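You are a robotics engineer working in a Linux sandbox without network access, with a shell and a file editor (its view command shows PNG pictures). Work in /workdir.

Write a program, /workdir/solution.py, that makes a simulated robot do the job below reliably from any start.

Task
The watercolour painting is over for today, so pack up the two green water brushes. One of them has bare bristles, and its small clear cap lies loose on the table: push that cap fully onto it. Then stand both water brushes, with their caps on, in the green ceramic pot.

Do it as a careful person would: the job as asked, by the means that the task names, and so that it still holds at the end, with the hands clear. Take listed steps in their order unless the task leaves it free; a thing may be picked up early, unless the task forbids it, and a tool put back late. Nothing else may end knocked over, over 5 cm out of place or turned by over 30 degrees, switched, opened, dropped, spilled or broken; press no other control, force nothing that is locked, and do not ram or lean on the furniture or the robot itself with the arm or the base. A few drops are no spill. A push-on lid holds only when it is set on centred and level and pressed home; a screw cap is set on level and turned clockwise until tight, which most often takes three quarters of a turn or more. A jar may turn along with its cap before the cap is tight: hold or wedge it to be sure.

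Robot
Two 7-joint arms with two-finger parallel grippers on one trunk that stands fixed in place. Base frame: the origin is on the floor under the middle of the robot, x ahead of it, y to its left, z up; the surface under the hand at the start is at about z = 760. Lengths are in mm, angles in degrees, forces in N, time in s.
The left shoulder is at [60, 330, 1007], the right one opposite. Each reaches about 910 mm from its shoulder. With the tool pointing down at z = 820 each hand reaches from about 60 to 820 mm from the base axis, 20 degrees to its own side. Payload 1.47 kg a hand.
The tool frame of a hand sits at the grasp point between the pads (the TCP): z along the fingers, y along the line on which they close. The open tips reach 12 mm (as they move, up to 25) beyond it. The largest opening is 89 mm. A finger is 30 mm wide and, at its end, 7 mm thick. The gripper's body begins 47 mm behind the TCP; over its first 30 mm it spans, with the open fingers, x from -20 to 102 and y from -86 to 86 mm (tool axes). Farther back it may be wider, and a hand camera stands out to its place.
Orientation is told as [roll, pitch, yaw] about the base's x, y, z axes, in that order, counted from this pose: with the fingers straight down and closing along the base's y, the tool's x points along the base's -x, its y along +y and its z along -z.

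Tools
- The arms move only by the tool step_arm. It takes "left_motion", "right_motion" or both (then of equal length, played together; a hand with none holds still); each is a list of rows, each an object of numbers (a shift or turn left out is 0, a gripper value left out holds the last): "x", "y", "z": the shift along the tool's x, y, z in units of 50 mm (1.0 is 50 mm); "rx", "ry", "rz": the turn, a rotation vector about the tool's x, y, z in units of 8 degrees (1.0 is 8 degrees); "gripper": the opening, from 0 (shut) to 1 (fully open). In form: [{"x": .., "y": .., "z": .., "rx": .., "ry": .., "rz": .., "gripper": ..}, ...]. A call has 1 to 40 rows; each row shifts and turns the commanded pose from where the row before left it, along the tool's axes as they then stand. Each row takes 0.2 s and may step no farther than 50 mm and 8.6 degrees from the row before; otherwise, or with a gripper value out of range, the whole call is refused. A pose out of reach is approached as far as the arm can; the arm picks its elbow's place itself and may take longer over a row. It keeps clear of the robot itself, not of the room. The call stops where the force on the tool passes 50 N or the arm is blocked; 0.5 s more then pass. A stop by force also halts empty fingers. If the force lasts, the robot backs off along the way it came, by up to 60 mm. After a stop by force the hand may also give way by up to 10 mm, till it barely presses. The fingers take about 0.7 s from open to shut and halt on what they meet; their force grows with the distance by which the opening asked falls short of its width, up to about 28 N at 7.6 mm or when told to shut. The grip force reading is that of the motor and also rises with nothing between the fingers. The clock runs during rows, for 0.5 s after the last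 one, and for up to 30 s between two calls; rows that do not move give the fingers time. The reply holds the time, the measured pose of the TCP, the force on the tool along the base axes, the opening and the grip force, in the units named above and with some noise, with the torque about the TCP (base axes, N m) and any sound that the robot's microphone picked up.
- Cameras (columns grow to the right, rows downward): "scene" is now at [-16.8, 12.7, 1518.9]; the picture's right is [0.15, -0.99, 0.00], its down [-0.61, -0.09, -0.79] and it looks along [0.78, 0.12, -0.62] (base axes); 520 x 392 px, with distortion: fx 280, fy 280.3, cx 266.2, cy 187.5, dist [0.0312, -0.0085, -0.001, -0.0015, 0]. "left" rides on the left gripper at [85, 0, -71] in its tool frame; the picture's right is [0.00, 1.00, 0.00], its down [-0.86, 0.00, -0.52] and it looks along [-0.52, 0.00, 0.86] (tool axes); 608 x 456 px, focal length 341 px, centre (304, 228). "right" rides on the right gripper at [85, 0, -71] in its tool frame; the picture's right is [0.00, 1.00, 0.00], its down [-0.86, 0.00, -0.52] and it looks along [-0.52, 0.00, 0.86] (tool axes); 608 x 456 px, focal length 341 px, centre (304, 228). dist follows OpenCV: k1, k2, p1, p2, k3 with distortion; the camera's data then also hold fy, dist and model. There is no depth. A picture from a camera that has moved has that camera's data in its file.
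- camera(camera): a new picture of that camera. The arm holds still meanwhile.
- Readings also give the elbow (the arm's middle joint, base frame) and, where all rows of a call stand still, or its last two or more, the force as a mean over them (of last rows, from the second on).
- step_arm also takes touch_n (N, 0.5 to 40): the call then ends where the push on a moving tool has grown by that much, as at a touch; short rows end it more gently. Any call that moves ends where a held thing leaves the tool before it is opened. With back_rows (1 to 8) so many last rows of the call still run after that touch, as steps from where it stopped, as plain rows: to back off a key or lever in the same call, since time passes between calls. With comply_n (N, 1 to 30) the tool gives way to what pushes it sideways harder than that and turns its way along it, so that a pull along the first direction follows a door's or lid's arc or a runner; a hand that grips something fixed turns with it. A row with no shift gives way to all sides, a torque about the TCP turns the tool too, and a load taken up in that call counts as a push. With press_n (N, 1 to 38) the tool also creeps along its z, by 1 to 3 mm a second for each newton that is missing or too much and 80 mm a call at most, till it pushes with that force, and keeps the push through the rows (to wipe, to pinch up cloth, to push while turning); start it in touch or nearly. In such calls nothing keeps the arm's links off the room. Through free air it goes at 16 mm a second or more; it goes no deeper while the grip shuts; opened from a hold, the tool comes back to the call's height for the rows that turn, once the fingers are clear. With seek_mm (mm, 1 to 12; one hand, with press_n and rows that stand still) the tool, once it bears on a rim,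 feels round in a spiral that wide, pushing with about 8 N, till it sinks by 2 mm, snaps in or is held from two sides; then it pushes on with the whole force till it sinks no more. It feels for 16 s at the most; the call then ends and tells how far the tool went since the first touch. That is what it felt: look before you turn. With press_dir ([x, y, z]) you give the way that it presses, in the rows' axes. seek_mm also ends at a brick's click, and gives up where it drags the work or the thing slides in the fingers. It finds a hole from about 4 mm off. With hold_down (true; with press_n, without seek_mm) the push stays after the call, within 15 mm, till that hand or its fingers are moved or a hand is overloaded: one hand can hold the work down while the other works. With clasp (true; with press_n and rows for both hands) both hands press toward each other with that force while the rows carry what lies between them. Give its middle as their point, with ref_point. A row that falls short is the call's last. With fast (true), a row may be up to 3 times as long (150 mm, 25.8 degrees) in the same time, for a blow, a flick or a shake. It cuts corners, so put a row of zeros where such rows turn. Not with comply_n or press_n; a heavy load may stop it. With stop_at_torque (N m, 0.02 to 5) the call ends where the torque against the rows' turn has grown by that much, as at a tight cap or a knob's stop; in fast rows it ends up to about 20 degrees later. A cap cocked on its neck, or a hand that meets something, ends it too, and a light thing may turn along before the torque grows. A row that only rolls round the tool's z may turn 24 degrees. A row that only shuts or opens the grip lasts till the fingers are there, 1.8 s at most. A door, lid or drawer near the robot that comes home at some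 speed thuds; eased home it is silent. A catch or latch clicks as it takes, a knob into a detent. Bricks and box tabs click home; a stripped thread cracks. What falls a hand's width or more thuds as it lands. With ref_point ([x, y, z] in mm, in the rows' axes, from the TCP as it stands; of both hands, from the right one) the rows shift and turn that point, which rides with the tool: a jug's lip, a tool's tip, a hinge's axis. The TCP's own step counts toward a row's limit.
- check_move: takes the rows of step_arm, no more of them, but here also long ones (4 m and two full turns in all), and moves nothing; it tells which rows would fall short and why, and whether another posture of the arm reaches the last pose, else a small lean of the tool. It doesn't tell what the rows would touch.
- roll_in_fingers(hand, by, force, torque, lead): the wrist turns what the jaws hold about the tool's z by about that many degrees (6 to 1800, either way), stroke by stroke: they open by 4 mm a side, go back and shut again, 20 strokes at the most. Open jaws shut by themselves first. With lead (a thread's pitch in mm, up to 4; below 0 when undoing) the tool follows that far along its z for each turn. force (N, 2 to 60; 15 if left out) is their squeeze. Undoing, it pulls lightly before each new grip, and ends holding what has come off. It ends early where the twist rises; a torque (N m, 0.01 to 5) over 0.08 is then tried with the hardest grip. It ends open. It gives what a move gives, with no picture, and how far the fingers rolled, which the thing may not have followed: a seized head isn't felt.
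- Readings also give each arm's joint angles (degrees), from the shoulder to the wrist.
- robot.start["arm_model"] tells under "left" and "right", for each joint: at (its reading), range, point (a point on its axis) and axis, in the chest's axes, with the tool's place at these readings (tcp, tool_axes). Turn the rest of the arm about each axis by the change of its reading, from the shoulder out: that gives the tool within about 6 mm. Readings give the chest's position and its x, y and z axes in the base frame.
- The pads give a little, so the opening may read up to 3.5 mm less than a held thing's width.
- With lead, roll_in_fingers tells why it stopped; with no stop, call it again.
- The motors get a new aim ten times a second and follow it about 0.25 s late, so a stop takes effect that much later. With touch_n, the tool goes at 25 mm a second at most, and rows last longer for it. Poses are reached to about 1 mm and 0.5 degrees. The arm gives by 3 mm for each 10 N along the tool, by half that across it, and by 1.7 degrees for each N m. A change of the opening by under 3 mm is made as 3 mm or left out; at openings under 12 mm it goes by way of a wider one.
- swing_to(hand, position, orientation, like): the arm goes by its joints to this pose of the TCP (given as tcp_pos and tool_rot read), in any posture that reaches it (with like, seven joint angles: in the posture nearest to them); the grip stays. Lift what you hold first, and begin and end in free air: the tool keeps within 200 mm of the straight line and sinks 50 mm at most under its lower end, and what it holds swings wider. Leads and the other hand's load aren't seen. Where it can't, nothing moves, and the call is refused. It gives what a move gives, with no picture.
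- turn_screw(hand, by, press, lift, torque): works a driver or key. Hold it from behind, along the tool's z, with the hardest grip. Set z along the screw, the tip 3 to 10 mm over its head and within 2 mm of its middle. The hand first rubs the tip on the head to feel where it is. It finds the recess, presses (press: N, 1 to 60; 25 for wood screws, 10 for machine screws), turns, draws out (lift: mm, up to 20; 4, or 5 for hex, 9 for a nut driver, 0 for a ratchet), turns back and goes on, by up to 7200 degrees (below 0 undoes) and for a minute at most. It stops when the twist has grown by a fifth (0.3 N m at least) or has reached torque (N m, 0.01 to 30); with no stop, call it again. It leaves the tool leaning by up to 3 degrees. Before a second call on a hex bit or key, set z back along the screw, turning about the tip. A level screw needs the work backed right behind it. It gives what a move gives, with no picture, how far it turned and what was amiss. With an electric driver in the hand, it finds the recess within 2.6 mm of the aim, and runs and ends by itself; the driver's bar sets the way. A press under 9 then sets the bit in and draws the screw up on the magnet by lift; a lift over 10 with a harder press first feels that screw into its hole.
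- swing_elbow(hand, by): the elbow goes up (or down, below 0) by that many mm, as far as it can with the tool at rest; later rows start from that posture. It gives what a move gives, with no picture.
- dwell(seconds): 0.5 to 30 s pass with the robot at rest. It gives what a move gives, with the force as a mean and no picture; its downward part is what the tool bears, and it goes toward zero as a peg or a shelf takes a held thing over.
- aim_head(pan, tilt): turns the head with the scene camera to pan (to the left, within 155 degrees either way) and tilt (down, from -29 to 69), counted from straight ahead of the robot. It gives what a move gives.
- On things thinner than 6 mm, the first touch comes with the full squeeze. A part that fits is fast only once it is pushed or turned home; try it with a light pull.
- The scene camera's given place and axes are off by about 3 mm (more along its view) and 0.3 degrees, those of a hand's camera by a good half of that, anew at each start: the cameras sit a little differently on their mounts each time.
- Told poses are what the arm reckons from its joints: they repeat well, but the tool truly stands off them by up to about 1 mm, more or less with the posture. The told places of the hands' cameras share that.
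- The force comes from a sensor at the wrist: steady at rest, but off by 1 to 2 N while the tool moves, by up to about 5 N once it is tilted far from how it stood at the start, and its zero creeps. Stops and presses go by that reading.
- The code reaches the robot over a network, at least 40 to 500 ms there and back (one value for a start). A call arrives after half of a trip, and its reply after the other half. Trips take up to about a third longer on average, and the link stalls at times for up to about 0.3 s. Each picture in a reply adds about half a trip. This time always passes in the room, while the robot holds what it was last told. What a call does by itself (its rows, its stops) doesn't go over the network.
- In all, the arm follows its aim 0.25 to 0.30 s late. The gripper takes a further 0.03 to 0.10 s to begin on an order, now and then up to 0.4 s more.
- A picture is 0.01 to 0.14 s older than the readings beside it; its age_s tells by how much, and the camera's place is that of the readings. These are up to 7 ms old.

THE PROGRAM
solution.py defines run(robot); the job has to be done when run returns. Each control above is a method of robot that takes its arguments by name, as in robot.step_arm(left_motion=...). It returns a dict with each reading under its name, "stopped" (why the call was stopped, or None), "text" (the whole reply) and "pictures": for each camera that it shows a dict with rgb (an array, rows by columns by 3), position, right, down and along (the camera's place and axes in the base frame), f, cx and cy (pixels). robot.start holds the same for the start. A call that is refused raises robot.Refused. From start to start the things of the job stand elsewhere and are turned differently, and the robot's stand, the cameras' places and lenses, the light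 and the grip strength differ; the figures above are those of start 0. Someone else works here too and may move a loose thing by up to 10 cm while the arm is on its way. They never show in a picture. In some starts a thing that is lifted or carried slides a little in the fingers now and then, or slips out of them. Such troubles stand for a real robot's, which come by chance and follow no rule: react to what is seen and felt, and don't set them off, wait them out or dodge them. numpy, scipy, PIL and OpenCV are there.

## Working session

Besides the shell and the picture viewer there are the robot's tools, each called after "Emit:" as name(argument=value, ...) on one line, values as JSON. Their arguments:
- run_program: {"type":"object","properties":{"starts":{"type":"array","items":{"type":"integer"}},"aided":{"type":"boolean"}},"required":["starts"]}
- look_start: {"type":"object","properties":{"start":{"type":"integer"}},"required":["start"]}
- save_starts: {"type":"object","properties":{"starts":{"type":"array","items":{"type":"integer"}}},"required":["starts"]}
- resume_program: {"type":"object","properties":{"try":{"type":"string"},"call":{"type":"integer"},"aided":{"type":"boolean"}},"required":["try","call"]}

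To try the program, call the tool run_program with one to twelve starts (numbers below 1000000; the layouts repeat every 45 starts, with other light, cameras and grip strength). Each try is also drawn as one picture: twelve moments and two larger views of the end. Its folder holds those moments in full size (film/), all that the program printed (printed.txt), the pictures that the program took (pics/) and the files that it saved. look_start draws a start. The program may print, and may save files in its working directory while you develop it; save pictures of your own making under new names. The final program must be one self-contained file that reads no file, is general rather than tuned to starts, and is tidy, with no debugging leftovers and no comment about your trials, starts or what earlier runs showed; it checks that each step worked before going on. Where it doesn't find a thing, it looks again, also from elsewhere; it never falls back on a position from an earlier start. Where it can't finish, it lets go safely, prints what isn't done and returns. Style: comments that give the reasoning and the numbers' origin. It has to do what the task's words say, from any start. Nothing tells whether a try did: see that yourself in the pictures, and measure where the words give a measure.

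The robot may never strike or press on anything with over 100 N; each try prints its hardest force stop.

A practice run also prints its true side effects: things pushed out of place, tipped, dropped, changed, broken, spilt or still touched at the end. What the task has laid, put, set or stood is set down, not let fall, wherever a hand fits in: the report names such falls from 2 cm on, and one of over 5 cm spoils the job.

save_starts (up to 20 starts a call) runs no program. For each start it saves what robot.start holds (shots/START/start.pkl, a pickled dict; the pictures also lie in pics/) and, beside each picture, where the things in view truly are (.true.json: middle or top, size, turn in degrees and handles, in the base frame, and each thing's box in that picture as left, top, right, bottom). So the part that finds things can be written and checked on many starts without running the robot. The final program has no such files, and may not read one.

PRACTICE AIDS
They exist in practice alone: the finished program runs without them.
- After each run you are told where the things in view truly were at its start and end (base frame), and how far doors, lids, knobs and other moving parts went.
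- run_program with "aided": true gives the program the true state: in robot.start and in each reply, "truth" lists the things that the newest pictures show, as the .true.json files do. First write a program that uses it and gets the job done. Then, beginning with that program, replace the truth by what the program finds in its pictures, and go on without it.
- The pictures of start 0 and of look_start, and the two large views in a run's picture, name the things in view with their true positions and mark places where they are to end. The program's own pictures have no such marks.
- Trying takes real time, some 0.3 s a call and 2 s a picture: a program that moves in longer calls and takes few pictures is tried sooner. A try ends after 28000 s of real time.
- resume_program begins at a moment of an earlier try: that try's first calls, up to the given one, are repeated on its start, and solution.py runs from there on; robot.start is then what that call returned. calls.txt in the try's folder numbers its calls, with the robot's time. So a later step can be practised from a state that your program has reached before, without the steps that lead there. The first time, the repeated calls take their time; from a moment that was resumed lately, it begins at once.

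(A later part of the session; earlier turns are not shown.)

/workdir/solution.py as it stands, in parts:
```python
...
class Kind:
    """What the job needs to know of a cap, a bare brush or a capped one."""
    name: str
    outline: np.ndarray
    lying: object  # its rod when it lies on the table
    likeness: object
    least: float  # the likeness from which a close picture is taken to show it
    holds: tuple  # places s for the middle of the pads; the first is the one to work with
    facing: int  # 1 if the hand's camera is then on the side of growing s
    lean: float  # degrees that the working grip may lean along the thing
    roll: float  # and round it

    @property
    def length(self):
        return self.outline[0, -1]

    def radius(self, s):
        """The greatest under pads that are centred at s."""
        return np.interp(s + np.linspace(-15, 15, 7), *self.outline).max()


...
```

Emit:
run_program(starts=[541,588,636,684,732,784,833,880,930,978,1027,1077])

```text
start 541: the program ran to its end; ended at 373 s after 249 calls; force stops 0; side effects: none; picture: runs/043_start541/film.png
truly, at the start (base frame, mm): painting water brush middle [602.0, -132.0, 768.0], turned -179.0 degrees; spare water brush middle [655.0, 247.0, 768.0], turned -79.0 degrees; black gesso jar lid middle [619.0, 320.0, 814.0], turned 5.0 degrees; black gesso jar middle [619.0, 320.0, 789.0], turned 5.0 degrees; spare water brush cap middle [596.0, 235.0, 771.0], turned -79.0 degrees; upper clip handle middle [662.0, 285.0, 770.0], turned to -0.0 degrees (shut 0.0, open 24.0); brush pot middle [452.0, -49.0, 810.0], turned 114.0 degrees; wide letter clip middle [665.0, 281.0, 764.0], turned -142.0 degrees; heat tool switch middle [669.0, 425.0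, 804.0], slid to 0.0 (shut 0.0, open 8.0); painting water brush cap middle [700.0, 230.0, 765.0], turned -112.0 degrees; heat tool middle [672.0, 461.0, 782.0], turned 86.0 degrees; matte medium cap middle [794.0, 268.0, 863.0], turned -38.0 degrees; matte medium bottle middle [794.0, 268.0, 814.0], turned -38.0 degrees; stamped watercolour card middle [617.0, 41.0, 760.0], its own corners [[534.0, 137.0, 760.0], [543.0, -81.0, 760.0], [672.0, -75.0, 760.0], [744.0, 146.0, 760.0]], 100% lying open; heat tool cord middle [645.0, 590.0, 767.0]; flat gesso brush middle [609.0, 584.0, 765.0], turned -2.0 degrees
truly, at the end (base frame, mm): spare water brush middle [438.0, -67.0, 837.0], turned -32.0 degrees; flat gesso brush middle [609.0, 584.0, 765.0], turned -2.0 degrees; black ink pad lid middle [610.0, -670.0, 774.0], turned -94.0 degrees; heat tool cord middle [645.0, 590.0, 767.0]; black ink pad middle [610.0, -670.0, 767.0], turned -94.0 degrees; white art board middle [610.0, -450.0, 761.0], turned -3.0 degrees; heat tool middle [672.0, 461.0, 782.0], turned 86.0 degrees; black gesso jar lid middle [619.0, 320.0, 814.0], turned 5.0 degrees; black gesso jar middle [619.0, 320.0, 789.0], turned 5.0 degrees; peony rubber stamp middle [790.0, -525.0, 771.0], turned -95.0 degrees; tulip rubber stamp middle [785.0, -635.0, 771.0], turned -87.0 degrees; upper clip handle middle [662.0, 285.0, 770.0], turned to -0.0 degrees (shut 0.0, open 24.0); quarter sheet of kitchen paper middle [675.0, -295.0, 760.0], its own corners [[613.0, -248.0, 760.0], [628.0, -357.0, 760.0], [737.0, -342.0, 760.0], [722.0, -233.0, 760.0]], 100% lying open; sprig rubber stamp middle [780.0, -420.0, 771.0], turned -86.0 degrees
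truly, parts that move: upper clip handle turns from 0 (shut) to 24 (open) degrees: -0 at the start, -0 to -0 on the way, -0 at the end; heat tool switch slides from 0 (shut) to 8 (open) mm: 0 at the start, 0 to 0 on the way, 0 at the end; journal cover turns from 0 (shut) to 189 (open) degrees: -0 at the start, -0 to -0 on the way, -0 at the end
Trying again: the brush did not get down to the pot's floor.

start 588: the program ran to its end; ended at 362 s after 240 calls; force stops 0; side effects: none; picture: runs/043_start588/film.png
truly, at the start (base frame, mm): painting water brush middle [602.0, -132.0, 768.0], turned -179.0 degrees; brush pot top [391.0, 206.0, 767.0], turned -25.0 degrees; spare water brush middle [655.0, 247.0, 768.0], turned -79.0 degrees; brush pot middle [391.0, 206.0, 810.0], turned -25.0 degrees; black gesso jar lid middle [619.0, 320.0, 814.0], turned 5.0 degrees; spare water brush cap middle [596.0, 235.0, 771.0], turned -79.0 degrees; black gesso jar middle [619.0, 320.0, 789.0], turned 5.0 degrees; stamped watercolour card middle [617.0, 41.0, 760.0], its own corners [[534.0, 137.0, 760.0], [543.0, -81.0, 760.0], [672.0, -75.0, 760.0], [744.0, 146.0, 760.0]], 100% lying open; upper clip handle middle [662.0, 285.0, 770.0], turned to -0.0 degrees (shut 0.0, open 24.0); wide letter clip middle [665.0, 281.0, 764.0], turned -142.0 degrees; heat tool switch middle [669.0, 425.0, 804.0], slid to 0.0 (shut 0.0, open 8.0)
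truly, at the end (base frame, mm): painting water brush middle [382.0, 182.0, 840.0], turned -98.0 degrees; spare water brush middle [397.0, 196.0, 831.0], turned 13.0 degrees; flat gesso brush middle [609.0, 584.0, 765.0], turned -2.0 degrees; black ink pad lid middle [610.0, -670.0, 774.0], turned -94.0 degrees; black ink pad middle [610.0, -670.0, 767.0], turned -94.0 degrees; heat tool cord middle [645.0, 590.0, 767.0]; white art board middle [610.0, -450.0, 761.0], turned -3.0 degrees; heat tool middle [672.0, 461.0, 782.0], turned 86.0 degrees; black gesso jar lid middle [619.0, 320.0, 814.0], turned 5.0 degrees; black gesso jar middle [619.0, 320.0, 789.0], turned 5.0 degrees; peony rubber stamp middle [790.0, -525.0, 771.0], turned -95.0 degrees; brush pot middle [391.0, 206.0, 810.0], turned -25.0 degrees; tulip rubber stamp middle [785.0, -635.0, 771.0], turned -87.0 degrees; painting water brush cap middle [379.0, 168.0, 898.0], turned -15.0 degrees; upper clip handle middle [662.0, 285.0, 770.0], turned to -0.0 degrees (shut 0.0, open 24.0); spare water brush cap middle [399.0, 163.0, 880.0], turned 13.0 degrees
truly, parts that move: upper clip handle turns from 0 (shut) to 24 (open) degrees: -0 at the start, -0 to -0 on the way, -0 at the end; heat tool switch slides from 0 (shut) to 8 (open) mm: 0 at the start, 0 to 0 on the way, 0 at the end; journal cover turns from 0 (shut) to 189 (open) degrees: -0 at the start, -0 to -0 on the way, -0 at the end

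start 636: the program ran to its end; ended at 364 s after 237 calls; force stops 0; side effects: none; picture: runs/043_start636/film.png
truly, at the start (base frame, mm): painting water brush middle [652.0, -182.0, 768.0], turned -179.0 degrees; brush pot top [451.0, 119.0, 767.0], turned 34.0 degrees; spare water brush middle [705.0, 197.0, 768.0], turned -79.0 degrees; brush pot middle [451.0, 119.0, 810.0], turned 34.0 degrees; black gesso jar lid middle [669.0, 270.0, 814.0], turned 5.0 degrees; spare water brush cap middle [646.0, 185.0, 771.0], turned -79.0 degrees; black gesso jar middle [669.0, 270.0, 789.0], turned 5.0 degrees; stamped watercolour card middle [667.0, -8.0, 760.0], its own corners [[584.0, 87.0, 760.0], [593.0, -130.0, 760.0], [722.0, -124.0, 760.0], [794.0, 96.0, 760.0]], 100% lying open; upper clip handle middle [712.0, 235.0, 770.0], turned to -0.0 degrees (shut 0.0, open 24.0); wide letter clip middle [715.0, 231.0, 764.0], turned -142.0 degrees; heat tool switch middle [719.0, 375.0, 804.0], slid to 0.0 (shut 0.0, open 8.0); painting water brush cap middle [750.0, 180.0, 765.0], turned -112.0 degrees; heat tool middle [721.0, 411.0, 782.0], turned 86.0 degrees; matte medium cap middle [844.0, 219.0, 863.0], turned -38.0 degrees
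truly, at the end (base frame, mm): painting water brush middle [445.0, 94.0, 840.0], turned -105.0 degrees; brush pot top [451.0, 119.0, 767.0], turned 34.0 degrees; spare water brush middle [461.0, 107.0, 832.0], turned 31.0 degrees; flat gesso brush middle [659.0, 534.0, 765.0], turned -2.0 degrees; white art board middle [660.0, -500.0, 761.0], turned -3.0 degrees; heat tool cord middle [695.0, 540.0, 767.0]; black ink pad lid middle [660.0, -720.0, 774.0], turned -94.0 degrees; black ink pad middle [660.0, -720.0, 767.0], turned -94.0 degrees; heat tool middle [721.0, 411.0, 782.0], turned 86.0 degrees; black gesso jar lid middle [669.0, 270.0, 814.0], turned 5.0 degrees; quarter sheet of kitchen paper middle [725.0, -345.0, 760.0], its own corners [[663.0, -298.0, 760.0], [678.0, -407.0, 760.0], [787.0, -392.0, 760.0], [772.0, -283.0, 760.0]], 100% lying open; black gesso jar middle [669.0, 270.0, 789.0], turned 5.0 degrees; peony rubber stamp middle [840.0, -575.0, 771.0], turned -95.0 degrees; sprig rubber stamp middle [830.0, -470.0, 771.0], turned -86.0 degrees
truly, parts that move: upper clip handle turns from 0 (shut) to 24 (open) degrees: -0 at the start, -0 to -0 on the way, -0 at the end; heat tool switch slides from 0 (shut) to 8 (open) mm: 0 at the start, 0 to 0 on the way, 0 at the end; journal cover turns from 0 (shut) to 189 (open) degrees: -0 at the start, -0 to -0 on the way, -0 at the end

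start 684: the program ran to its end; ended at 1551 s after 881 calls; force stops 0; side effects: none; picture: runs/043_start684/film.png
truly, at the start (base frame, mm): painting water brush middle [602.0, -182.0, 768.0], turned -179.0 degrees; brush pot top [278.0, 157.0, 767.0], turned -128.0 degrees; spare water brush middle [655.0, 197.0, 768.0], turned -79.0 degrees; stamped watercolour card middle [617.0, -9.0, 760.0], its own corners [[534.0, 87.0, 760.0], [543.0, -131.0, 760.0], [672.0, -125.0, 760.0], [744.0, 96.0, 760.0]], 100% lying open; brush pot middle [278.0, 157.0, 810.0], turned -128.0 degrees; black gesso jar lid middle [619.0, 270.0, 814.0], turned 5.0 degrees; black gesso jar middle [619.0, 270.0, 789.0], turned 5.0 degrees; black disc magnet middle [779.0, -187.0, 770.0], turned -98.0 degrees; spare water brush cap middle [596.0, 185.0, 771.0], turned -79.0 degrees; black disc magnet middle [778.0, -207.0, 770.0], turned -84.0 degrees; black disc magnet middle [780.0, -225.0, 770.0], turned -87.0 degrees; quarter sheet of kitchen paper middle [675.0, -345.0, 760.0], its own corners [[613.0, -298.0, 760.0], [628.0, -407.0, 760.0], [737.0, -392.0, 760.0], [722.0, -283.0, 760.0]], 100% lying open; black disc magnet middle [797.0, -187.0, 770.0], turned -70.0 degrees; black disc magnet middle [796.0, -204.0, 770.0], turned -102.0 degrees; black disc magnet middle [798.0, -222.0, 770.0], turned -85.0 degrees; heat tool switch middle [669.0, 375.0, 804.0], slid to 0.0 (shut 0.0, open 8.0)
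truly, at the end (base frame, mm): painting water brush middle [295.0, 138.0, 840.0], turned -104.0 degrees; brush pot top [278.0, 157.0, 767.0], turned -128.0 degrees; spare water brush middle [438.0, 187.0, 768.0], turned -45.0 degrees; flat gesso brush middle [609.0, 534.0, 765.0], turned -2.0 degrees; white art board middle [610.0, -500.0, 761.0], turned -3.0 degrees; heat tool cord middle [645.0, 540.0, 767.0]; black ink pad lid middle [610.0, -720.0, 774.0], turned -94.0 degrees; black ink pad middle [610.0, -720.0, 767.0], turned -94.0 degrees; heat tool middle [672.0, 411.0, 782.0], turned 86.0 degrees; black gesso jar lid middle [619.0, 270.0, 814.0], turned 5.0 degrees; quarter sheet of kitchen paper middle [675.0, -345.0, 760.0], its own corners [[613.0, -298.0, 760.0], [628.0, -407.0, 760.0], [737.0, -392.0, 760.0], [722.0, -283.0, 760.0]], 100% lying open; black gesso jar middle [619.0, 270.0, 789.0], turned 5.0 degrees; peony rubber stamp middle [790.0, -575.0, 771.0], turned -95.0 degrees; sprig rubber stamp middle [780.0, -470.0, 771.0], turned -86.0 degrees; tulip rubber stamp middle [785.0, -685.0, 771.0], turned -87.0 degrees; upper clip handle middle [662.0, 235.0, 770.0], turned to -0.0 degrees (shut 0.0, open 24.0)
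truly, parts that move: heat tool switch slides from 0 (shut) to 8 (open) mm: 0 at the start, 0 to 0 on the way, 0 at the end; upper clip handle turns from 0 (shut) to 24 (open) degrees: -0 at the start, -0 to -0 on the way, -0 at the end; journal cover turns from 0 (shut) to 189 (open) degrees: -0 at the start, -0 to -0 on the way, -0 at the end
Trying again: swing_to was refused: it found no way there; nothing moved.
Trying again: swing_to was refused: it found no way there; nothing moved.
Trying again: swing_to was refused: it found no way there; nothing moved.
Trying again: swing_to was refused: it found no way there; nothing moved.
Trying again: swing_to was refused: it found no way there; nothing moved.
Trying again: swing_to was refused: it found no way there; nothing moved.
Trying again: swing_to was refused: it found no way there; nothing moved.
Trying again: swing_to was refused: it found no way there; nothing moved.
Trying again: swing_to was refused: it found no way there; nothing moved.
Trying again: swing_to was refused: it found no way there; nothing moved.
Trying again: swing_to was refused: it found no way there; nothing moved.
Trying again: swing_to was refused: it found no way there; nothing moved.
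Trying again: swing_to was refused: it found no way there; nothing moved.
Trying again: swing_to was refused: it found no way there; nothing moved.
Trying again: swing_to was refused: it found no way there; nothing moved.
Trying again: swing_to was refused: it found no way there; nothing moved.
Trying again: swing_to was refused: it found no way there; nothing moved.
Trying again: swing_to was refused: it found no way there; nothing moved.
Giving up: too many steps went wrong.
Not done: only 1 of the 2 water brushes are known to stand in the pot.

start 732: the program ran to its end; ended at 543 s after 320 calls; force stops 0; side effects: none; picture: runs/043_start732/film.png
truly, at the start (base frame, mm): painting water brush middle [702.0, -132.0, 768.0], turned -179.0 degrees; spare water brush middle [755.0, 247.0, 768.0], turned -79.0 degrees; black gesso jar lid middle [719.0, 320.0, 814.0], turned 5.0 degrees; black gesso jar middle [719.0, 320.0, 789.0], turned 5.0 degrees; brush pot middle [429.0, 124.0, 810.0], turned 52.0 degrees; spare water brush cap middle [696.0, 235.0, 771.0], turned -79.0 degrees; heat tool switch middle [769.0, 425.0, 804.0], slid to 0.0 (shut 0.0, open 8.0); upper clip handle middle [762.0, 285.0, 770.0], turned to -0.0 degrees (shut 0.0, open 24.0); heat tool middle [772.0, 461.0, 782.0], turned 86.0 degrees; wide letter clip middle [765.0, 281.0, 764.0], turned -142.0 degrees; flat gesso brush middle [709.0, 584.0, 765.0], turned -2.0 degrees; painting water brush cap middle [800.0, 230.0, 765.0], turned -112.0 degrees; heat tool cord middle [745.0, 590.0, 767.0]; matte medium cap middle [894.0, 268.0, 863.0], turned -38.0 degrees; black ink pad lid middle [710.0, -670.0, 774.0], turned -94.0 degrees; white art board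 middle [710.0, -450.0, 761.0], turned -3.0 degrees
truly, at the end (base frame, mm): painting water brush middle [414.0, 117.0, 832.0], turned 163.0 degrees; spare water brush middle [433.0, 112.0, 831.0], turned -21.0 degrees; flat gesso brush middle [709.0, 584.0, 765.0], turned -2.0 degrees; black ink pad lid middle [710.0, -670.0, 774.0], turned -94.0 degrees; black ink pad middle [710.0, -670.0, 767.0], turned -94.0 degrees; white art board middle [710.0, -450.0, 761.0], turned -3.0 degrees; heat tool cord middle [745.0, 590.0, 767.0]; heat tool middle [772.0, 461.0, 782.0], turned 86.0 degrees; black gesso jar lid middle [719.0, 320.0, 814.0], turned 5.0 degrees; black gesso jar middle [719.0, 320.0, 789.0], turned 5.0 degrees
truly, parts that move: heat tool switch slides from 0 (shut) to 8 (open) mm: 0 at the start, 0 to 0 on the way, 0 at the end; upper clip handle turns from 0 (shut) to 24 (open) degrees: -0 at the start, -0 to -0 on the way, -0 at the end; journal cover turns from 0 (shut) to 189 (open) degrees: -0 at the start, -0 to -0 on the way, -0 at the end
Trying again: the right arm was stopped: stopped in row 10 (right hand): the held thing left the tool; the commanded pose is now the measured one.

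start 784: the program ran to its end; ended at 356 s after 238 calls; force stops 0; side effects: none; picture: runs/043_start784/film.png
truly, at the start (base frame, mm): painting water brush middle [652.0, -132.0, 768.0], turned -179.0 degrees; brush pot top [345.0, 250.0, 767.0], turned -67.0 degrees; spare water brush middle [705.0, 247.0, 768.0], turned -79.0 degrees; brush pot middle [345.0, 250.0, 810.0], turned -67.0 degrees; black gesso jar lid middle [669.0, 320.0, 814.0], turned 5.0 degrees; black gesso jar middle [669.0, 320.0, 789.0], turned 5.0 degrees; heat tool switch middle [719.0, 425.0, 804.0], slid to 0.0 (shut 0.0, open 8.0); spare water brush cap middle [646.0, 235.0, 771.0], turned -79.0 degrees; heat tool middle [721.0, 461.0, 782.0], turned 86.0 degrees; white art board middle [660.0, -450.0, 761.0], turned -3.0 degrees; black ink pad lid middle [660.0, -670.0, 774.0], turned -94.0 degrees; upper clip handle middle [712.0, 285.0, 770.0], turned to -0.0 degrees (shut 0.0, open 24.0); black ink pad middle [660.0, -670.0, 767.0], turned -94.0 degrees; flat gesso brush middle [659.0, 584.0, 765.0], turned -2.0 degrees; heat tool cord middle [695.0, 590.0, 767.0]
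truly, at the end (base frame, mm): painting water brush middle [343.0, 224.0, 840.0], turned -104.0 degrees; spare water brush middle [354.0, 242.0, 831.0], turned 63.0 degrees; flat gesso brush middle [659.0, 584.0, 765.0], turned -2.0 degrees; black ink pad lid middle [660.0, -670.0, 774.0], turned -94.0 degrees; black ink pad middle [660.0, -670.0, 767.0], turned -94.0 degrees; white art board middle [660.0, -450.0, 761.0], turned -3.0 degrees; heat tool cord middle [695.0, 590.0, 767.0]; heat tool middle [721.0, 461.0, 782.0], turned 86.0 degrees; black gesso jar lid middle [669.0, 320.0, 814.0], turned 5.0 degrees; spare water brush cap middle [362.0, 210.0, 881.0], turned 63.0 degrees; brush pot middle [345.0, 250.0, 810.0], turned -67.0 degrees; painting water brush cap middle [339.0, 210.0, 898.0], turned -29.0 degrees; black gesso jar middle [669.0, 320.0, 789.0], turned 5.0 degrees; upper clip handle middle [712.0, 285.0, 770.0], turned to -0.0 degrees (shut 0.0, open 24.0); quarter sheet of kitchen paper middle [725.0, -295.0, 760.0], its own corners [[663.0, -248.0, 760.0], [678.0, -357.0, 760.0], [787.0, -342.0, 760.0], [772.0, -233.0, 760.0]], 100% lying open; peony rubber stamp middle [840.0, -525.0, 771.0], turned -95.0 degrees
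truly, parts that move: heat tool switch slides from 0 (shut) to 8 (open) mm: 0 at the start, 0 to 0 on the way, 0 at the end; upper clip handle turns from 0 (shut) to 24 (open) degrees: -0 at the start, -0 to -0 on the way, -0 at the end; journal cover turns from 0 (shut) to 189 (open) degrees: -0 at the start, -0 to -0 on the way, -0 at the end

start 833: the program ran to its end; ended at 358 s after 249 calls; force stops 0; side effects: none; picture: runs/043_start833/film.png
truly, at the start (base frame, mm): painting water brush middle [652.0, -232.0, 768.0], turned -179.0 degrees; brush pot top [409.0, 98.0, 767.0], turned 144.0 degrees; spare water brush middle [705.0, 147.0, 768.0], turned -79.0 degrees; brush pot middle [409.0, 98.0, 810.0], turned 144.0 degrees; black gesso jar lid middle [669.0, 220.0, 814.0], turned 5.0 degrees; spare water brush cap middle [646.0, 135.0, 771.0], turned -79.0 degrees; black gesso jar middle [669.0, 220.0, 789.0], turned 5.0 degrees; black ink pad lid middle [660.0, -770.0, 774.0], turned -94.0 degrees; upper clip handle middle [712.0, 185.0, 770.0], turned to -0.0 degrees (shut 0.0, open 24.0); wide letter clip middle [715.0, 181.0, 764.0], turned -142.0 degrees; black ink pad middle [660.0, -770.0, 767.0], turned -94.0 degrees; white art board middle [660.0, -550.0, 761.0], turned -3.0 degrees; heat tool switch middle [719.0, 325.0, 804.0], slid to 0.0 (shut 0.0, open 8.0); painting water brush cap middle [750.0, 130.0, 765.0], turned -112.0 degrees; stamped watercolour card middle [667.0, -58.0, 760.0], its own corners [[584.0, 37.0, 760.0], [593.0, -180.0, 760.0], [722.0, -174.0, 760.0], [794.0, 46.0, 760.0]], 100% lying open; heat tool middle [721.0, 361.0, 782.0], turned 86.0 degrees
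truly, at the end (base frame, mm): painting water brush middle [391.0, 80.0, 839.0], turned -99.0 degrees; spare water brush middle [414.0, 85.0, 832.0], turned 21.0 degrees; white art board middle [660.0, -550.0, 761.0], turned -3.0 degrees; flat gesso brush middle [659.0, 484.0, 765.0], turned -2.0 degrees; heat tool cord middle [695.0, 490.0, 767.0]; black ink pad lid middle [660.0, -770.0, 774.0], turned -94.0 degrees; quarter sheet of kitchen paper middle [725.0, -395.0, 760.0], its own corners [[663.0, -348.0, 760.0], [678.0, -457.0, 760.0], [787.0, -442.0, 760.0], [772.0, -333.0, 760.0]], 100% lying open; heat tool middle [721.0, 361.0, 782.0], turned 86.0 degrees; sprig rubber stamp middle [830.0, -520.0, 771.0], turned -86.0 degrees; black gesso jar lid middle [669.0, 220.0, 814.0], turned 5.0 degrees
truly, parts that move: upper clip handle turns from 0 (shut) to 24 (open) degrees: -0 at the start, -0 to -0 on the way, -0 at the end; heat tool switch slides from 0 (shut) to 8 (open) mm: 0 at the start, 0 to 0 on the way, 0 at the end; journal cover turns from 0 (shut) to 189 (open) degrees: -0 at the start, -0 to -0 on the way, -0 at the end

start 880: the program ran to its end; ended at 368 s after 230 calls; force stops 0; side effects: none; picture: runs/043_start880/film.png
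truly, at the start (base frame, mm): painting water brush middle [652.0, -232.0, 768.0], turned -179.0 degrees; brush pot top [397.0, 435.0, 767.0], turned 51.0 degrees; spare water brush middle [705.0, 147.0, 768.0], turned -79.0 degrees; brush pot middle [397.0, 435.0, 810.0], turned 51.0 degrees; black gesso jar lid middle [669.0, 220.0, 814.0], turned 5.0 degrees; black gesso jar middle [669.0, 220.0, 789.0], turned 5.0 degrees; heat tool switch middle [719.0, 325.0, 804.0], slid to 0.0 (shut 0.0, open 8.0); heat tool middle [722.0, 361.0, 782.0], turned 86.0 degrees; spare water brush cap middle [646.0, 135.0, 771.0], turned -79.0 degrees; flat gesso brush middle [659.0, 484.0, 765.0], turned -2.0 degrees; upper clip handle middle [712.0, 185.0, 770.0], turned to -0.0 degrees (shut 0.0, open 24.0); heat tool cord middle [695.0, 490.0, 767.0]; white art board middle [660.0, -550.0, 761.0], turned -3.0 degrees; painting water brush cap middle [750.0, 130.0, 765.0], turned -112.0 degrees; matte medium cap middle [844.0, 168.0, 863.0], turned -38.0 degrees
truly, at the end (base frame, mm): painting water brush middle [398.0, 409.0, 840.0], turned -98.0 degrees; brush pot top [397.0, 435.0, 767.0], turned 51.0 degrees; spare water brush middle [409.0, 431.0, 831.0], turned 73.0 degrees; spare water brush cap middle [427.0, 403.0, 881.0], turned 73.0 degrees; painting water brush cap middle [397.0, 396.0, 899.0], turned -8.0 degrees; brush pot middle [397.0, 435.0, 810.0], turned 51.0 degrees; white art board middle [660.0, -550.0, 761.0], turned -3.0 degrees; flat gesso brush middle [659.0, 484.0, 765.0], turned -2.0 degrees; heat tool cord middle [695.0, 490.0, 767.0]; black ink pad lid middle [660.0, -770.0, 774.0], turned -94.0 degrees; black ink pad middle [660.0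, -770.0, 767.0], turned -94.0 degrees; quarter sheet of kitchen paper middle [725.0, -395.0, 760.0], its own corners [[663.0, -348.0, 760.0], [678.0, -457.0, 760.0], [787.0, -442.0, 760.0], [772.0, -333.0, 760.0]], 100% lying open; heat tool middle [722.0, 361.0, 782.0], turned 86.0 degrees; black gesso jar lid middle [669.0, 220.0, 814.0], turned 5.0 degrees; sprig rubber stamp middle [830.0, -520.0, 771.0], turned -86.0 degrees
truly, parts that move: heat tool switch slides from 0 (shut) to 8 (open) mm: 0 at the start, 0 to 0 on the way, 0 at the end; upper clip handle turns from 0 (shut) to 24 (open) degrees: -0 at the start, -0 to -0 on the way, -0 at the end; journal cover turns from 0 (shut) to 189 (open) degrees: -0 at the start, -0 to -0 on the way, -0 at the end; plant spray bottle trigger turns from 0 (shut) to 20 (open) degrees: -0 at the start, -0 to -0 on the way, -0 at the end

start 930: the program ran to its end; ended at 394 s after 251 calls; force stops 0; side effects: none; picture: runs/043_start930/film.png
truly, at the start (base frame, mm): painting water brush middle [652.0, -132.0, 768.0], turned -179.0 degrees; spare water brush middle [705.0, 247.0, 768.0], turned -79.0 degrees; brush pot middle [516.0, -5.0, 810.0], turned -153.0 degrees; black gesso jar lid middle [669.0, 320.0, 814.0], turned 5.0 degrees; black gesso jar middle [669.0, 320.0, 789.0], turned 5.0 degrees; spare water brush cap middle [646.0, 235.0, 771.0], turned -79.0 degrees; upper clip handle middle [712.0, 285.0, 770.0], turned to -0.0 degrees (shut 0.0, open 24.0); heat tool switch middle [719.0, 425.0, 804.0], slid to 0.0 (shut 0.0, open 8.0); wide letter clip middle [715.0, 281.0, 764.0], turned -142.0 degrees; heat tool middle [722.0, 461.0, 782.0], turned 86.0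 degrees; stamped watercolour card middle [667.0, 41.0, 760.0], its own corners [[584.0, 137.0, 760.0], [593.0, -81.0, 760.0], [722.0, -75.0, 760.0], [794.0, 146.0, 760.0]], 100% lying open; painting water brush cap middle [750.0, 230.0, 765.0], turned -112.0 degrees; matte medium cap middle [844.0, 268.0, 863.0], turned -38.0 degrees; flat gesso brush middle [659.0, 584.0, 765.0], turned -2.0 degrees; matte medium bottle middle [844.0, 268.0, 814.0], turned -38.0 degrees; heat tool cord middle [695.0, 590.0, 767.0]
truly, at the end (base frame, mm): spare water brush middle [511.0, -16.0, 831.0], turned -52.0 degrees; flat gesso brush middle [659.0, 584.0, 765.0], turned -2.0 degrees; black ink pad lid middle [660.0, -670.0, 774.0], turned -94.0 degrees; black ink pad middle [660.0, -670.0, 767.0], turned -94.0 degrees; white art board middle [660.0, -450.0, 761.0], turned -3.0 degrees; heat tool cord middle [695.0, 590.0, 767.0]; heat tool middle [722.0, 461.0, 782.0], turned 86.0 degrees; black gesso jar lid middle [669.0, 320.0, 814.0], turned 5.0 degrees; black gesso jar middle [669.0, 320.0, 789.0], turned 5.0 degrees; upper clip handle middle [712.0, 285.0, 770.0], turned to -0.0 degrees (shut 0.0, open 24.0); quarter sheet of kitchen paper middle [725.0, -295.0, 760.0], its own corners [[663.0, -248.0, 760.0], [678.0, -357.0, 760.0], [787.0, -342.0, 760.0], [772.0, -233.0, 760.0]], 100% lying open; peony rubber stamp middle [840.0, -525.0, 771.0], turned -95.0 degrees; tulip rubber stamp middle [835.0, -635.0, 771.0], turned -87.0 degrees
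truly, parts that move: upper clip handle turns from 0 (shut) to 24 (open) degrees: -0 at the start, -0 to -0 on the way, -0 at the end; heat tool switch slides from 0 (shut) to 8 (open) mm: 0 at the start, 0 to 0 on the way, 0 at the end; journal cover turns from 0 (shut) to 189 (open) degrees: -0 at the start, -0 to -0 on the way, -0 at the end

start 978: the program ran to its end; ended at 405 s after 243 calls; force stops 0; side effects: none; picture: runs/043_start978/film.png
truly, at the start (base frame, mm): painting water brush middle [652.0, -182.0, 768.0], turned -179.0 degrees; spare water brush middle [705.0, 197.0, 768.0], turned -79.0 degrees; black gesso jar lid middle [669.0, 270.0, 814.0], turned 5.0 degrees; brush pot middle [554.0, 41.0, 810.0], turned 104.0 degrees; spare water brush cap middle [646.0, 185.0, 771.0], turned -79.0 degrees; black gesso jar middle [669.0, 270.0, 789.0], turned 5.0 degrees; black ink pad lid middle [660.0, -720.0, 774.0], turned -94.0 degrees; black ink pad middle [660.0, -720.0, 767.0], turned -94.0 degrees; upper clip handle middle [712.0, 235.0, 770.0], turned to -0.0 degrees (shut 0.0, open 24.0); wide letter clip middle [715.0, 231.0, 764.0], turned -142.0 degrees; heat tool switch middle [719.0, 375.0, 804.0], slid to 0.0 (shut 0.0, open 8.0); white art board middle [660.0, -500.0, 761.0], turned -3.0 degrees; painting water brush cap middle [750.0, 180.0, 765.0], turned -112.0 degrees; heat tool middle [722.0, 411.0, 782.0], turned 86.0 degrees; stamped watercolour card middle [667.0, -9.0, 760.0], its own corners [[584.0, 87.0, 760.0], [593.0, -131.0, 760.0], [722.0, -125.0, 760.0], [794.0, 96.0, 760.0]], 100% lying open; matte medium cap middle [844.0, 218.0, 863.0], turned -38.0 degrees
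truly, at the end (base frame, mm): painting water brush middle [530.0, 40.0, 839.0], turned -99.0 degrees; spare water brush middle [551.0, 26.0, 832.0], turned 2.0 degrees; flat gesso brush middle [659.0, 534.0, 765.0], turned -2.0 degrees; white art board middle [660.0, -500.0, 761.0], turned -3.0 degrees; heat tool cord middle [695.0, 540.0, 767.0]; black ink pad lid middle [660.0, -720.0, 774.0], turned -94.0 degrees; black ink pad middle [660.0, -720.0, 767.0], turned -94.0 degrees; heat tool middle [722.0, 411.0, 782.0], turned 86.0 degrees; black gesso jar lid middle [669.0, 270.0, 814.0], turned 5.0 degrees; quarter sheet of kitchen paper middle [725.0, -345.0, 760.0], its own corners [[663.0, -298.0, 760.0], [678.0, -407.0, 760.0], [787.0, -392.0, 760.0], [772.0, -283.0, 760.0]], 100% lying open; black gesso jar middle [669.0, 270.0, 789.0], turned 5.0 degrees; peony rubber stamp middle [840.0, -575.0, 771.0], turned -95.0 degrees; sprig rubber stamp middle [830.0, -470.0, 771.0], turned -86.0 degrees
truly, parts that move: upper clip handle turns from 0 (shut) to 24 (open) degrees: -0 at the start, -0 to -0 on the way, -0 at the end; heat tool switch slides from 0 (shut) to 8 (open) mm: 0 at the start, 0 to 0 on the way, 0 at the end; journal cover turns from 0 (shut) to 189 (open) degrees: -0 at the start, -0 to -0 on the way, -0 at the end

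start 1027: the program ran to its end; ended at 431 s after 255 calls; force stops 0; side effects: none; picture: runs/043_start1027/film.png
truly, at the start (base frame, mm): painting water brush middle [652.0, -232.0, 768.0], turned -179.0 degrees; spare water brush middle [705.0, 147.0, 768.0], turned -79.0 degrees; brush pot middle [371.0, 472.0, 810.0], turned -69.0 degrees; black gesso jar lid middle [669.0, 220.0, 814.0], turned 5.0 degrees; stamped watercolour card middle [667.0, -59.0, 760.0], its own corners [[584.0, 37.0, 760.0], [593.0, -181.0, 760.0], [722.0, -175.0, 760.0], [794.0, 46.0, 760.0]], 100% lying open; spare water brush cap middle [646.0, 135.0, 771.0], turned -79.0 degrees; black gesso jar middle [669.0, 220.0, 789.0], turned 5.0 degrees; heat tool switch middle [719.0, 325.0, 804.0], slid to 0.0 (shut 0.0, open 8.0)
truly, at the end (base frame, mm): painting water brush middle [379.0, 447.0, 840.0], turned -107.0 degrees; brush pot top [371.0, 472.0, 767.0], turned -69.0 degrees; spare water brush middle [386.0, 466.0, 832.0], turned 34.0 degrees; painting water brush cap middle [381.0, 433.0, 898.0], turned -34.0 degrees; spare water brush cap middle [396.0, 436.0, 883.0], turned 34.0 degrees; brush pot middle [371.0, 472.0, 810.0], turned -69.0 degrees; flat gesso brush middle [659.0, 484.0, 765.0], turned -2.0 degrees; white art board middle [660.0, -550.0, 761.0], turned -3.0 degrees; heat tool cord middle [695.0, 490.0, 767.0]; black ink pad lid middle [660.0, -770.0, 774.0], turned -94.0 degrees; black ink pad middle [660.0, -770.0, 767.0], turned -94.0 degrees; quarter sheet of kitchen paper middle [725.0, -395.0, 760.0], its own corners [[663.0, -348.0, 760.0], [678.0, -457.0, 760.0], [787.0, -442.0, 760.0], [772.0, -333.0, 760.0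]], 100% lying open; heat tool middle [722.0, 361.0, 782.0], turned 86.0 degrees; black gesso jar lid middle [669.0, 220.0, 814.0], turned 5.0 degrees; sprig rubber stamp middle [830.0, -520.0, 771.0], turned -86.0 degrees
truly, parts that move: heat tool switch slides from 0 (shut) to 8 (open) mm: 0 at the start, 0 to 0 on the way, 0 at the end; upper clip handle turns from 0 (shut) to 24 (open) degrees: -0 at the start, -0 to -0 on the way, -0 at the end; journal cover turns from 0 (shut) to 189 (open) degrees: -0 at the start, -0 to -0 on the way, -0 at the end

start 1077: the program ran to its end; ended at 336 s after 230 calls; force stops 0; side effects: none; picture: runs/043_start1077/film.png
truly, at the start (base frame, mm): painting water brush middle [652.0, -232.0, 768.0], turned -179.0 degrees; spare water brush middle [705.0, 147.0, 768.0], turned -79.0 degrees; brush pot middle [494.0, 72.0, 810.0], turned -103.0 degrees; black gesso jar lid middle [669.0, 220.0, 814.0], turned 5.0 degrees; spare water brush cap middle [646.0, 135.0, 771.0], turned -79.0 degrees; black gesso jar middle [669.0, 220.0, 789.0], turned 5.0 degrees; upper clip handle middle [712.0, 185.0, 770.0], turned to -0.0 degrees (shut 0.0, open 24.0); heat tool switch middle [719.0, 325.0, 804.0], slid to 0.0 (shut 0.0, open 8.0); wide letter clip middle [715.0, 181.0, 764.0], turned -142.0 degrees; stamped watercolour card middle [667.0, -59.0, 760.0], its own corners [[584.0, 37.0, 760.0], [593.0, -181.0, 760.0], [722.0, -175.0, 760.0], [794.0, 46.0, 760.0]], 100% lying open; heat tool middle [722.0, 361.0, 782.0], turned 86.0 degrees; painting water brush cap middle [750.0, 130.0, 765.0], turned -112.0 degrees
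truly, at the end (base frame, mm): painting water brush middle [482.0, 49.0, 840.0], turned -122.0 degrees; brush pot top [494.0, 72.0, 767.0], turned -103.0 degrees; spare water brush middle [503.0, 59.0, 832.0], turned 23.0 degrees; white art board middle [660.0, -550.0, 761.0], turned -3.0 degrees; flat gesso brush middle [659.0, 484.0, 765.0], turned -2.0 degrees; heat tool cord middle [695.0, 490.0, 767.0]; black ink pad lid middle [660.0, -770.0, 774.0], turned -94.0 degrees; black ink pad middle [660.0, -770.0, 767.0], turned -94.0 degrees; quarter sheet of kitchen paper middle [725.0, -395.0, 760.0], its own corners [[663.0, -348.0, 760.0], [678.0, -457.0, 760.0], [787.0, -442.0, 760.0], [772.0, -333.0, 760.0]], 100% lying open; heat tool middle [722.0, 361.0, 782.0], turned 86.0 degrees; sprig rubber stamp middle [830.0, -520.0, 771.0], turned -86.0 degrees; black gesso jar lid middle [669.0, 220.0, 814.0], turned 5.0 degrees
truly, parts that move: upper clip handle turns from 0 (shut) to 24 (open) degrees: -0 at the start, -0 to -0 on the way, -0 at the end; heat tool switch slides from 0 (shut) to 8 (open) mm: 0 at the start, 0 to 0 on the way, 0 at the end; journal cover turns from 0 (shut) to 189 (open) degrees: -0 at the start, -0 to -0 on the way, -0 at the end
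```

View /workdir/runs/043_start684/film.png

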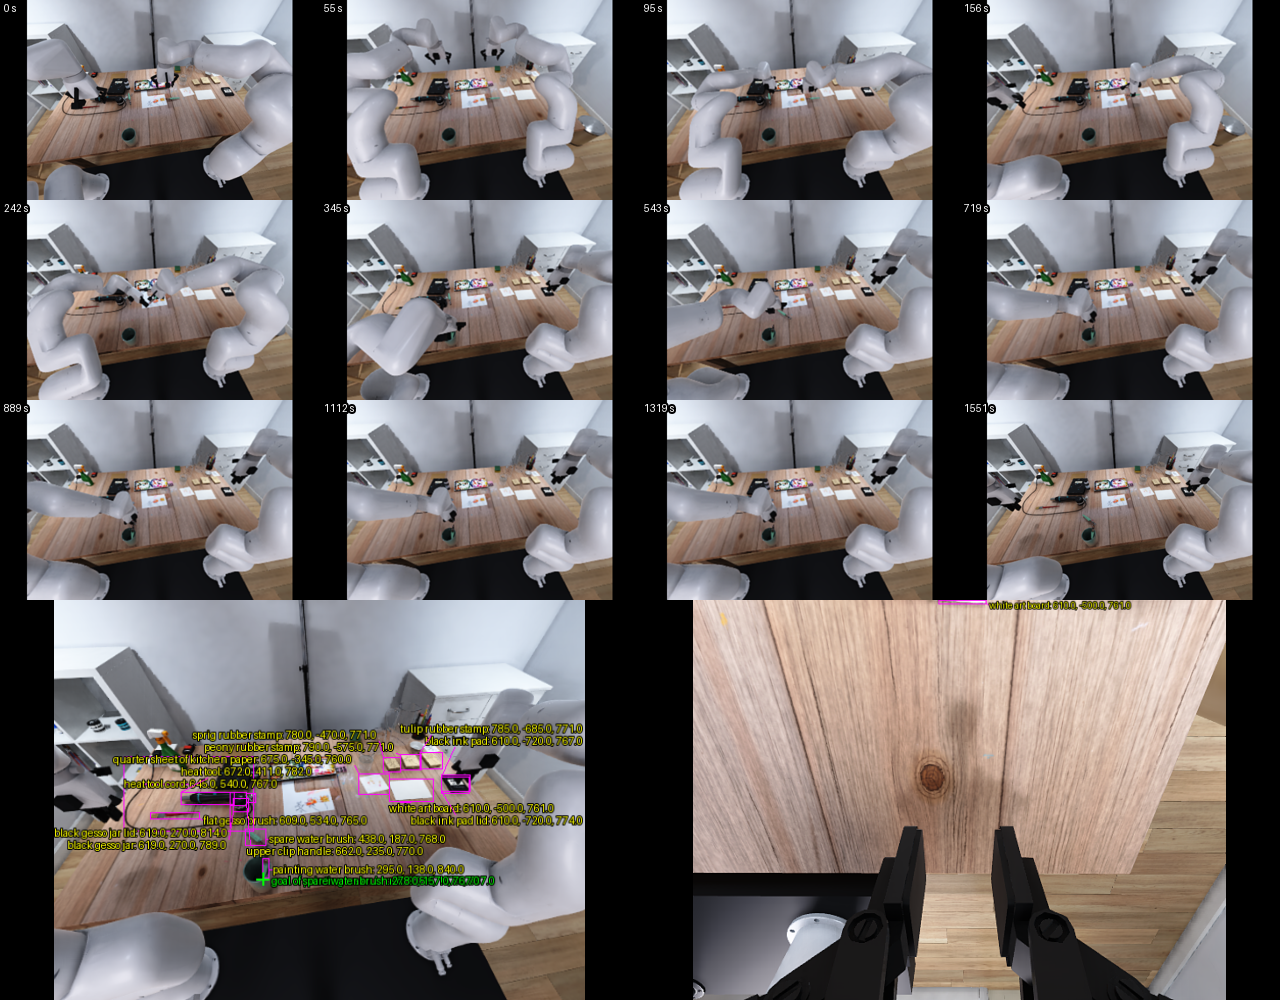

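```bash
cd /workdir; cp solution.py dev/final_043.py; sed -n 175,275p runs/043_start684/calls.txt | tr '\n' ';' | sed 's/ s step_arm/ S/g; s/ s check_move/ C/g; s/ s camera/ cam/g'; echo; for f in $(ls runs/043_start684/pics/*.json | sed -n 36,56p); do echo $(basename $f) $(cut -c1-150 $f); done
```

```text
175 264.4 cam;176 266.4 S;177 267.7 s dwell;178 269.1 S;179 270.4 S;180 271.8 S;181 286.4 C;182 291.4 S;183 291.9 C;184 298.2 S;185 298.8 C;186 305.5 S;187 306.8 S;188 307.1 cam;189 307.7 C;190 314.1 S;191 314.5 cam;192 317.9 S;193 326.1 S;194 328.7 S;195 330.1 S;196 333.1 S;197 333.5 C;198 338.2 S;199 339.8 S;200 340.2 C;201 342.1 S;202 342.4 cam;203 342.9 C;204 344.8 S;205 345.1 cam;206 347.4 C;207 351.0 S;208 352.7 S;209 353.0 cam;210 355.9 S;211 357.1 S;212 357.4 cam;213 359.4 S;214 360.6 S;215 361.9 S;216 363.1 S;217 365.5 S;218 366.9 S;219 368.1 S;220 369.4 S;221 369.7 cam;222 384.5 C;223 389.0 S;224 390.2 S;225 391.0 C;226 391.4 C;227 391.7 C;228 392.1 C;229 393.6 S;230 394.9 S;231 396.4 C;232 400.0 S;233 403.7 S;234 404.9 S;235 406.4 S;236 406.8 C;237 410.0 S;238 411.7 S;239 412.0 C;240 413.8 S;241 414.1 cam;242 414.7 C;243 416.6 S;244 416.9 cam;245 418.2 C;246 421.5 S;247 423.1 S;248 423.4 cam;249 426.4 S;250 427.7 S;251 428.9 S;252 430.1 S;253 430.5 cam;254 432.3 S;255 433.5 S;256 436.0 S;257 437.2 S;258 438.5 S;259 439.7 S;260 440.0 cam;261 448.4 C;262 452.0 S;263 452.8 C;264 453.1 C;265 453.5 C;266 453.9 C;267 455.1 S;268 456.6 S;269 457.9 C;270 461.4 S;271 465.0 S;272 466.3 S;273 467.8 S;274 468.2 C;275 471.2 S;
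193_left.json {"position": [581.1, 34.2, 908.0], "right": [-0.2622, -0.2177, 0.9402], "down": [-0.2393, 0.9584, 0.1552], "along": [-0.9349, -0.1843, -0.3033], "f":
194_right.json {"position": [450.3, 7.9, 960.1], "right": [0.677, 0.6526, 0.3404], "down": [0.4491, -0.7326, 0.5115], "along": [0.5832, -0.1933, -0.789], "f": 340.9,
205_left.json {"position": [603.3, 11.3, 910.4], "right": [-0.2779, -0.2032, 0.9389], "down": [-0.2403, 0.961, 0.1368], "along": [-0.9301, -0.1876, -0.3158], "f": 3
206_right.json {"position": [450.9, 7.0, 961.2], "right": [0.6786, 0.65, 0.3421], "down": [0.4515, -0.7365, 0.5037], "along": [0.5793, -0.1873, -0.7933], "f": 340.9,
222_right.json {"position": [25.3, 9.2, 1034.8], "right": [-0.2591, 0.9658, -0.0008], "down": [0.3606, 0.0975, 0.9276], "along": [0.896, 0.24, -0.3736], "f": 340.9,
225_left.json {"position": [361.9, 53.8, 885.3], "right": [0.8359, 0.2261, -0.5001], "down": [0.4725, -0.7601, 0.4462], "along": [-0.2793, -0.6093, -0.7422], "f": 3
237_left.json {"position": [275.7, 202.8, 1139.2], "right": [0.002, -1.0, -0.0006], "down": [-0.9737, -0.0021, 0.2281], "along": [-0.2281, 0.0001, -0.9737], "f": 34
241_left.json {"position": [275.7, 111.7, 1139.5], "right": [-0.0053, -1.0, -0.0051], "down": [-0.9736, 0.004, 0.2285], "along": [-0.2285, 0.0062, -0.9735], "f": 34
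245_left.json {"position": [690.9, 166.7, 924.5], "right": [0.1772, -0.9543, -0.2407], "down": [-0.818, -0.2787, 0.5032], "along": [-0.5473, 0.1077, -0.83], "f": 34
248_left.json {"position": [690.6, 175.7, 885.4], "right": [0.1849, -0.9528, -0.241], "down": [-0.8153, -0.2856, 0.5037], "along": [-0.5487, 0.1033, -0.8296], "f":
258_left.json {"position": [689.8, 183.3, 901.4], "right": [0.1932, -0.9512, -0.2405], "down": [-0.8131, -0.2925, 0.5034], "along": [-0.5493, 0.0983, -0.8299], "f":
281_left.json {"position": [405.4, 110.9, 1030.0], "right": [-0.0018, -1.0, -0.0069], "down": [-0.9743, 0.0002, 0.2252], "along": [-0.2252, 0.007, -0.9743], "f": 34
284_left.json {"position": [406.7, 21.2, 1029.4], "right": [-0.0023, -1.0, 0.0003], "down": [-0.9721, 0.0023, 0.2348], "along": [-0.2348, 0.0002, -0.9721], "f": 340
288_left.json {"position": [428.2, 91.3, 925.3], "right": [0.7091, -0.7051, -0.0002], "down": [-0.6055, -0.6092, 0.5122], "along": [-0.3613, -0.363, -0.8589], "f":
294_left.json {"position": [429.0, 90.3, 884.8], "right": [0.7222, -0.6916, -0.0036], "down": [-0.5926, -0.6213, 0.5127], "along": [-0.3569, -0.3681, -0.8586], "f":
301_left.json {"position": [429.2, 91.2, 901.3], "right": [0.7208, -0.6932, -0.0021], "down": [-0.5941, -0.6193, 0.5134], "along": [-0.3573, -0.3687, -0.8581], "f":
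322_left.json {"position": [465.8, 112.1, 1030.1], "right": [-0.0058, -1.0, 0.0022], "down": [-0.9736, 0.0061, 0.2283], "along": [-0.2283, -0.0008, -0.9736], "f": 3
326_left.json {"position": [465.9, 20.4, 1029.3], "right": [0.0053, -1.0, -0.009], "down": [-0.9737, -0.0073, 0.2275], "along": [-0.2275, 0.0075, -0.9737], "f": 340
330_left.json {"position": [489.0, 91.9, 924.0], "right": [0.7022, -0.712, -0.0036], "down": [-0.6074, -0.6018, 0.5186], "along": [-0.3713, -0.362, -0.855], "f": 34
333_left.json {"position": [489.2, 92.4, 885.3], "right": [0.7207, -0.6932, 0.0019], "down": [-0.5955, -0.6175, 0.514], "along": [-0.3552, -0.3716, -0.8578], "f": 3
341_left.json {"position": [489.1, 92.2, 900.8], "right": [0.7206, -0.6933, 0.0014], "down": [-0.5949, -0.6173, 0.5149], "along": [-0.356, -0.3718, -0.8573], "f": 3
```

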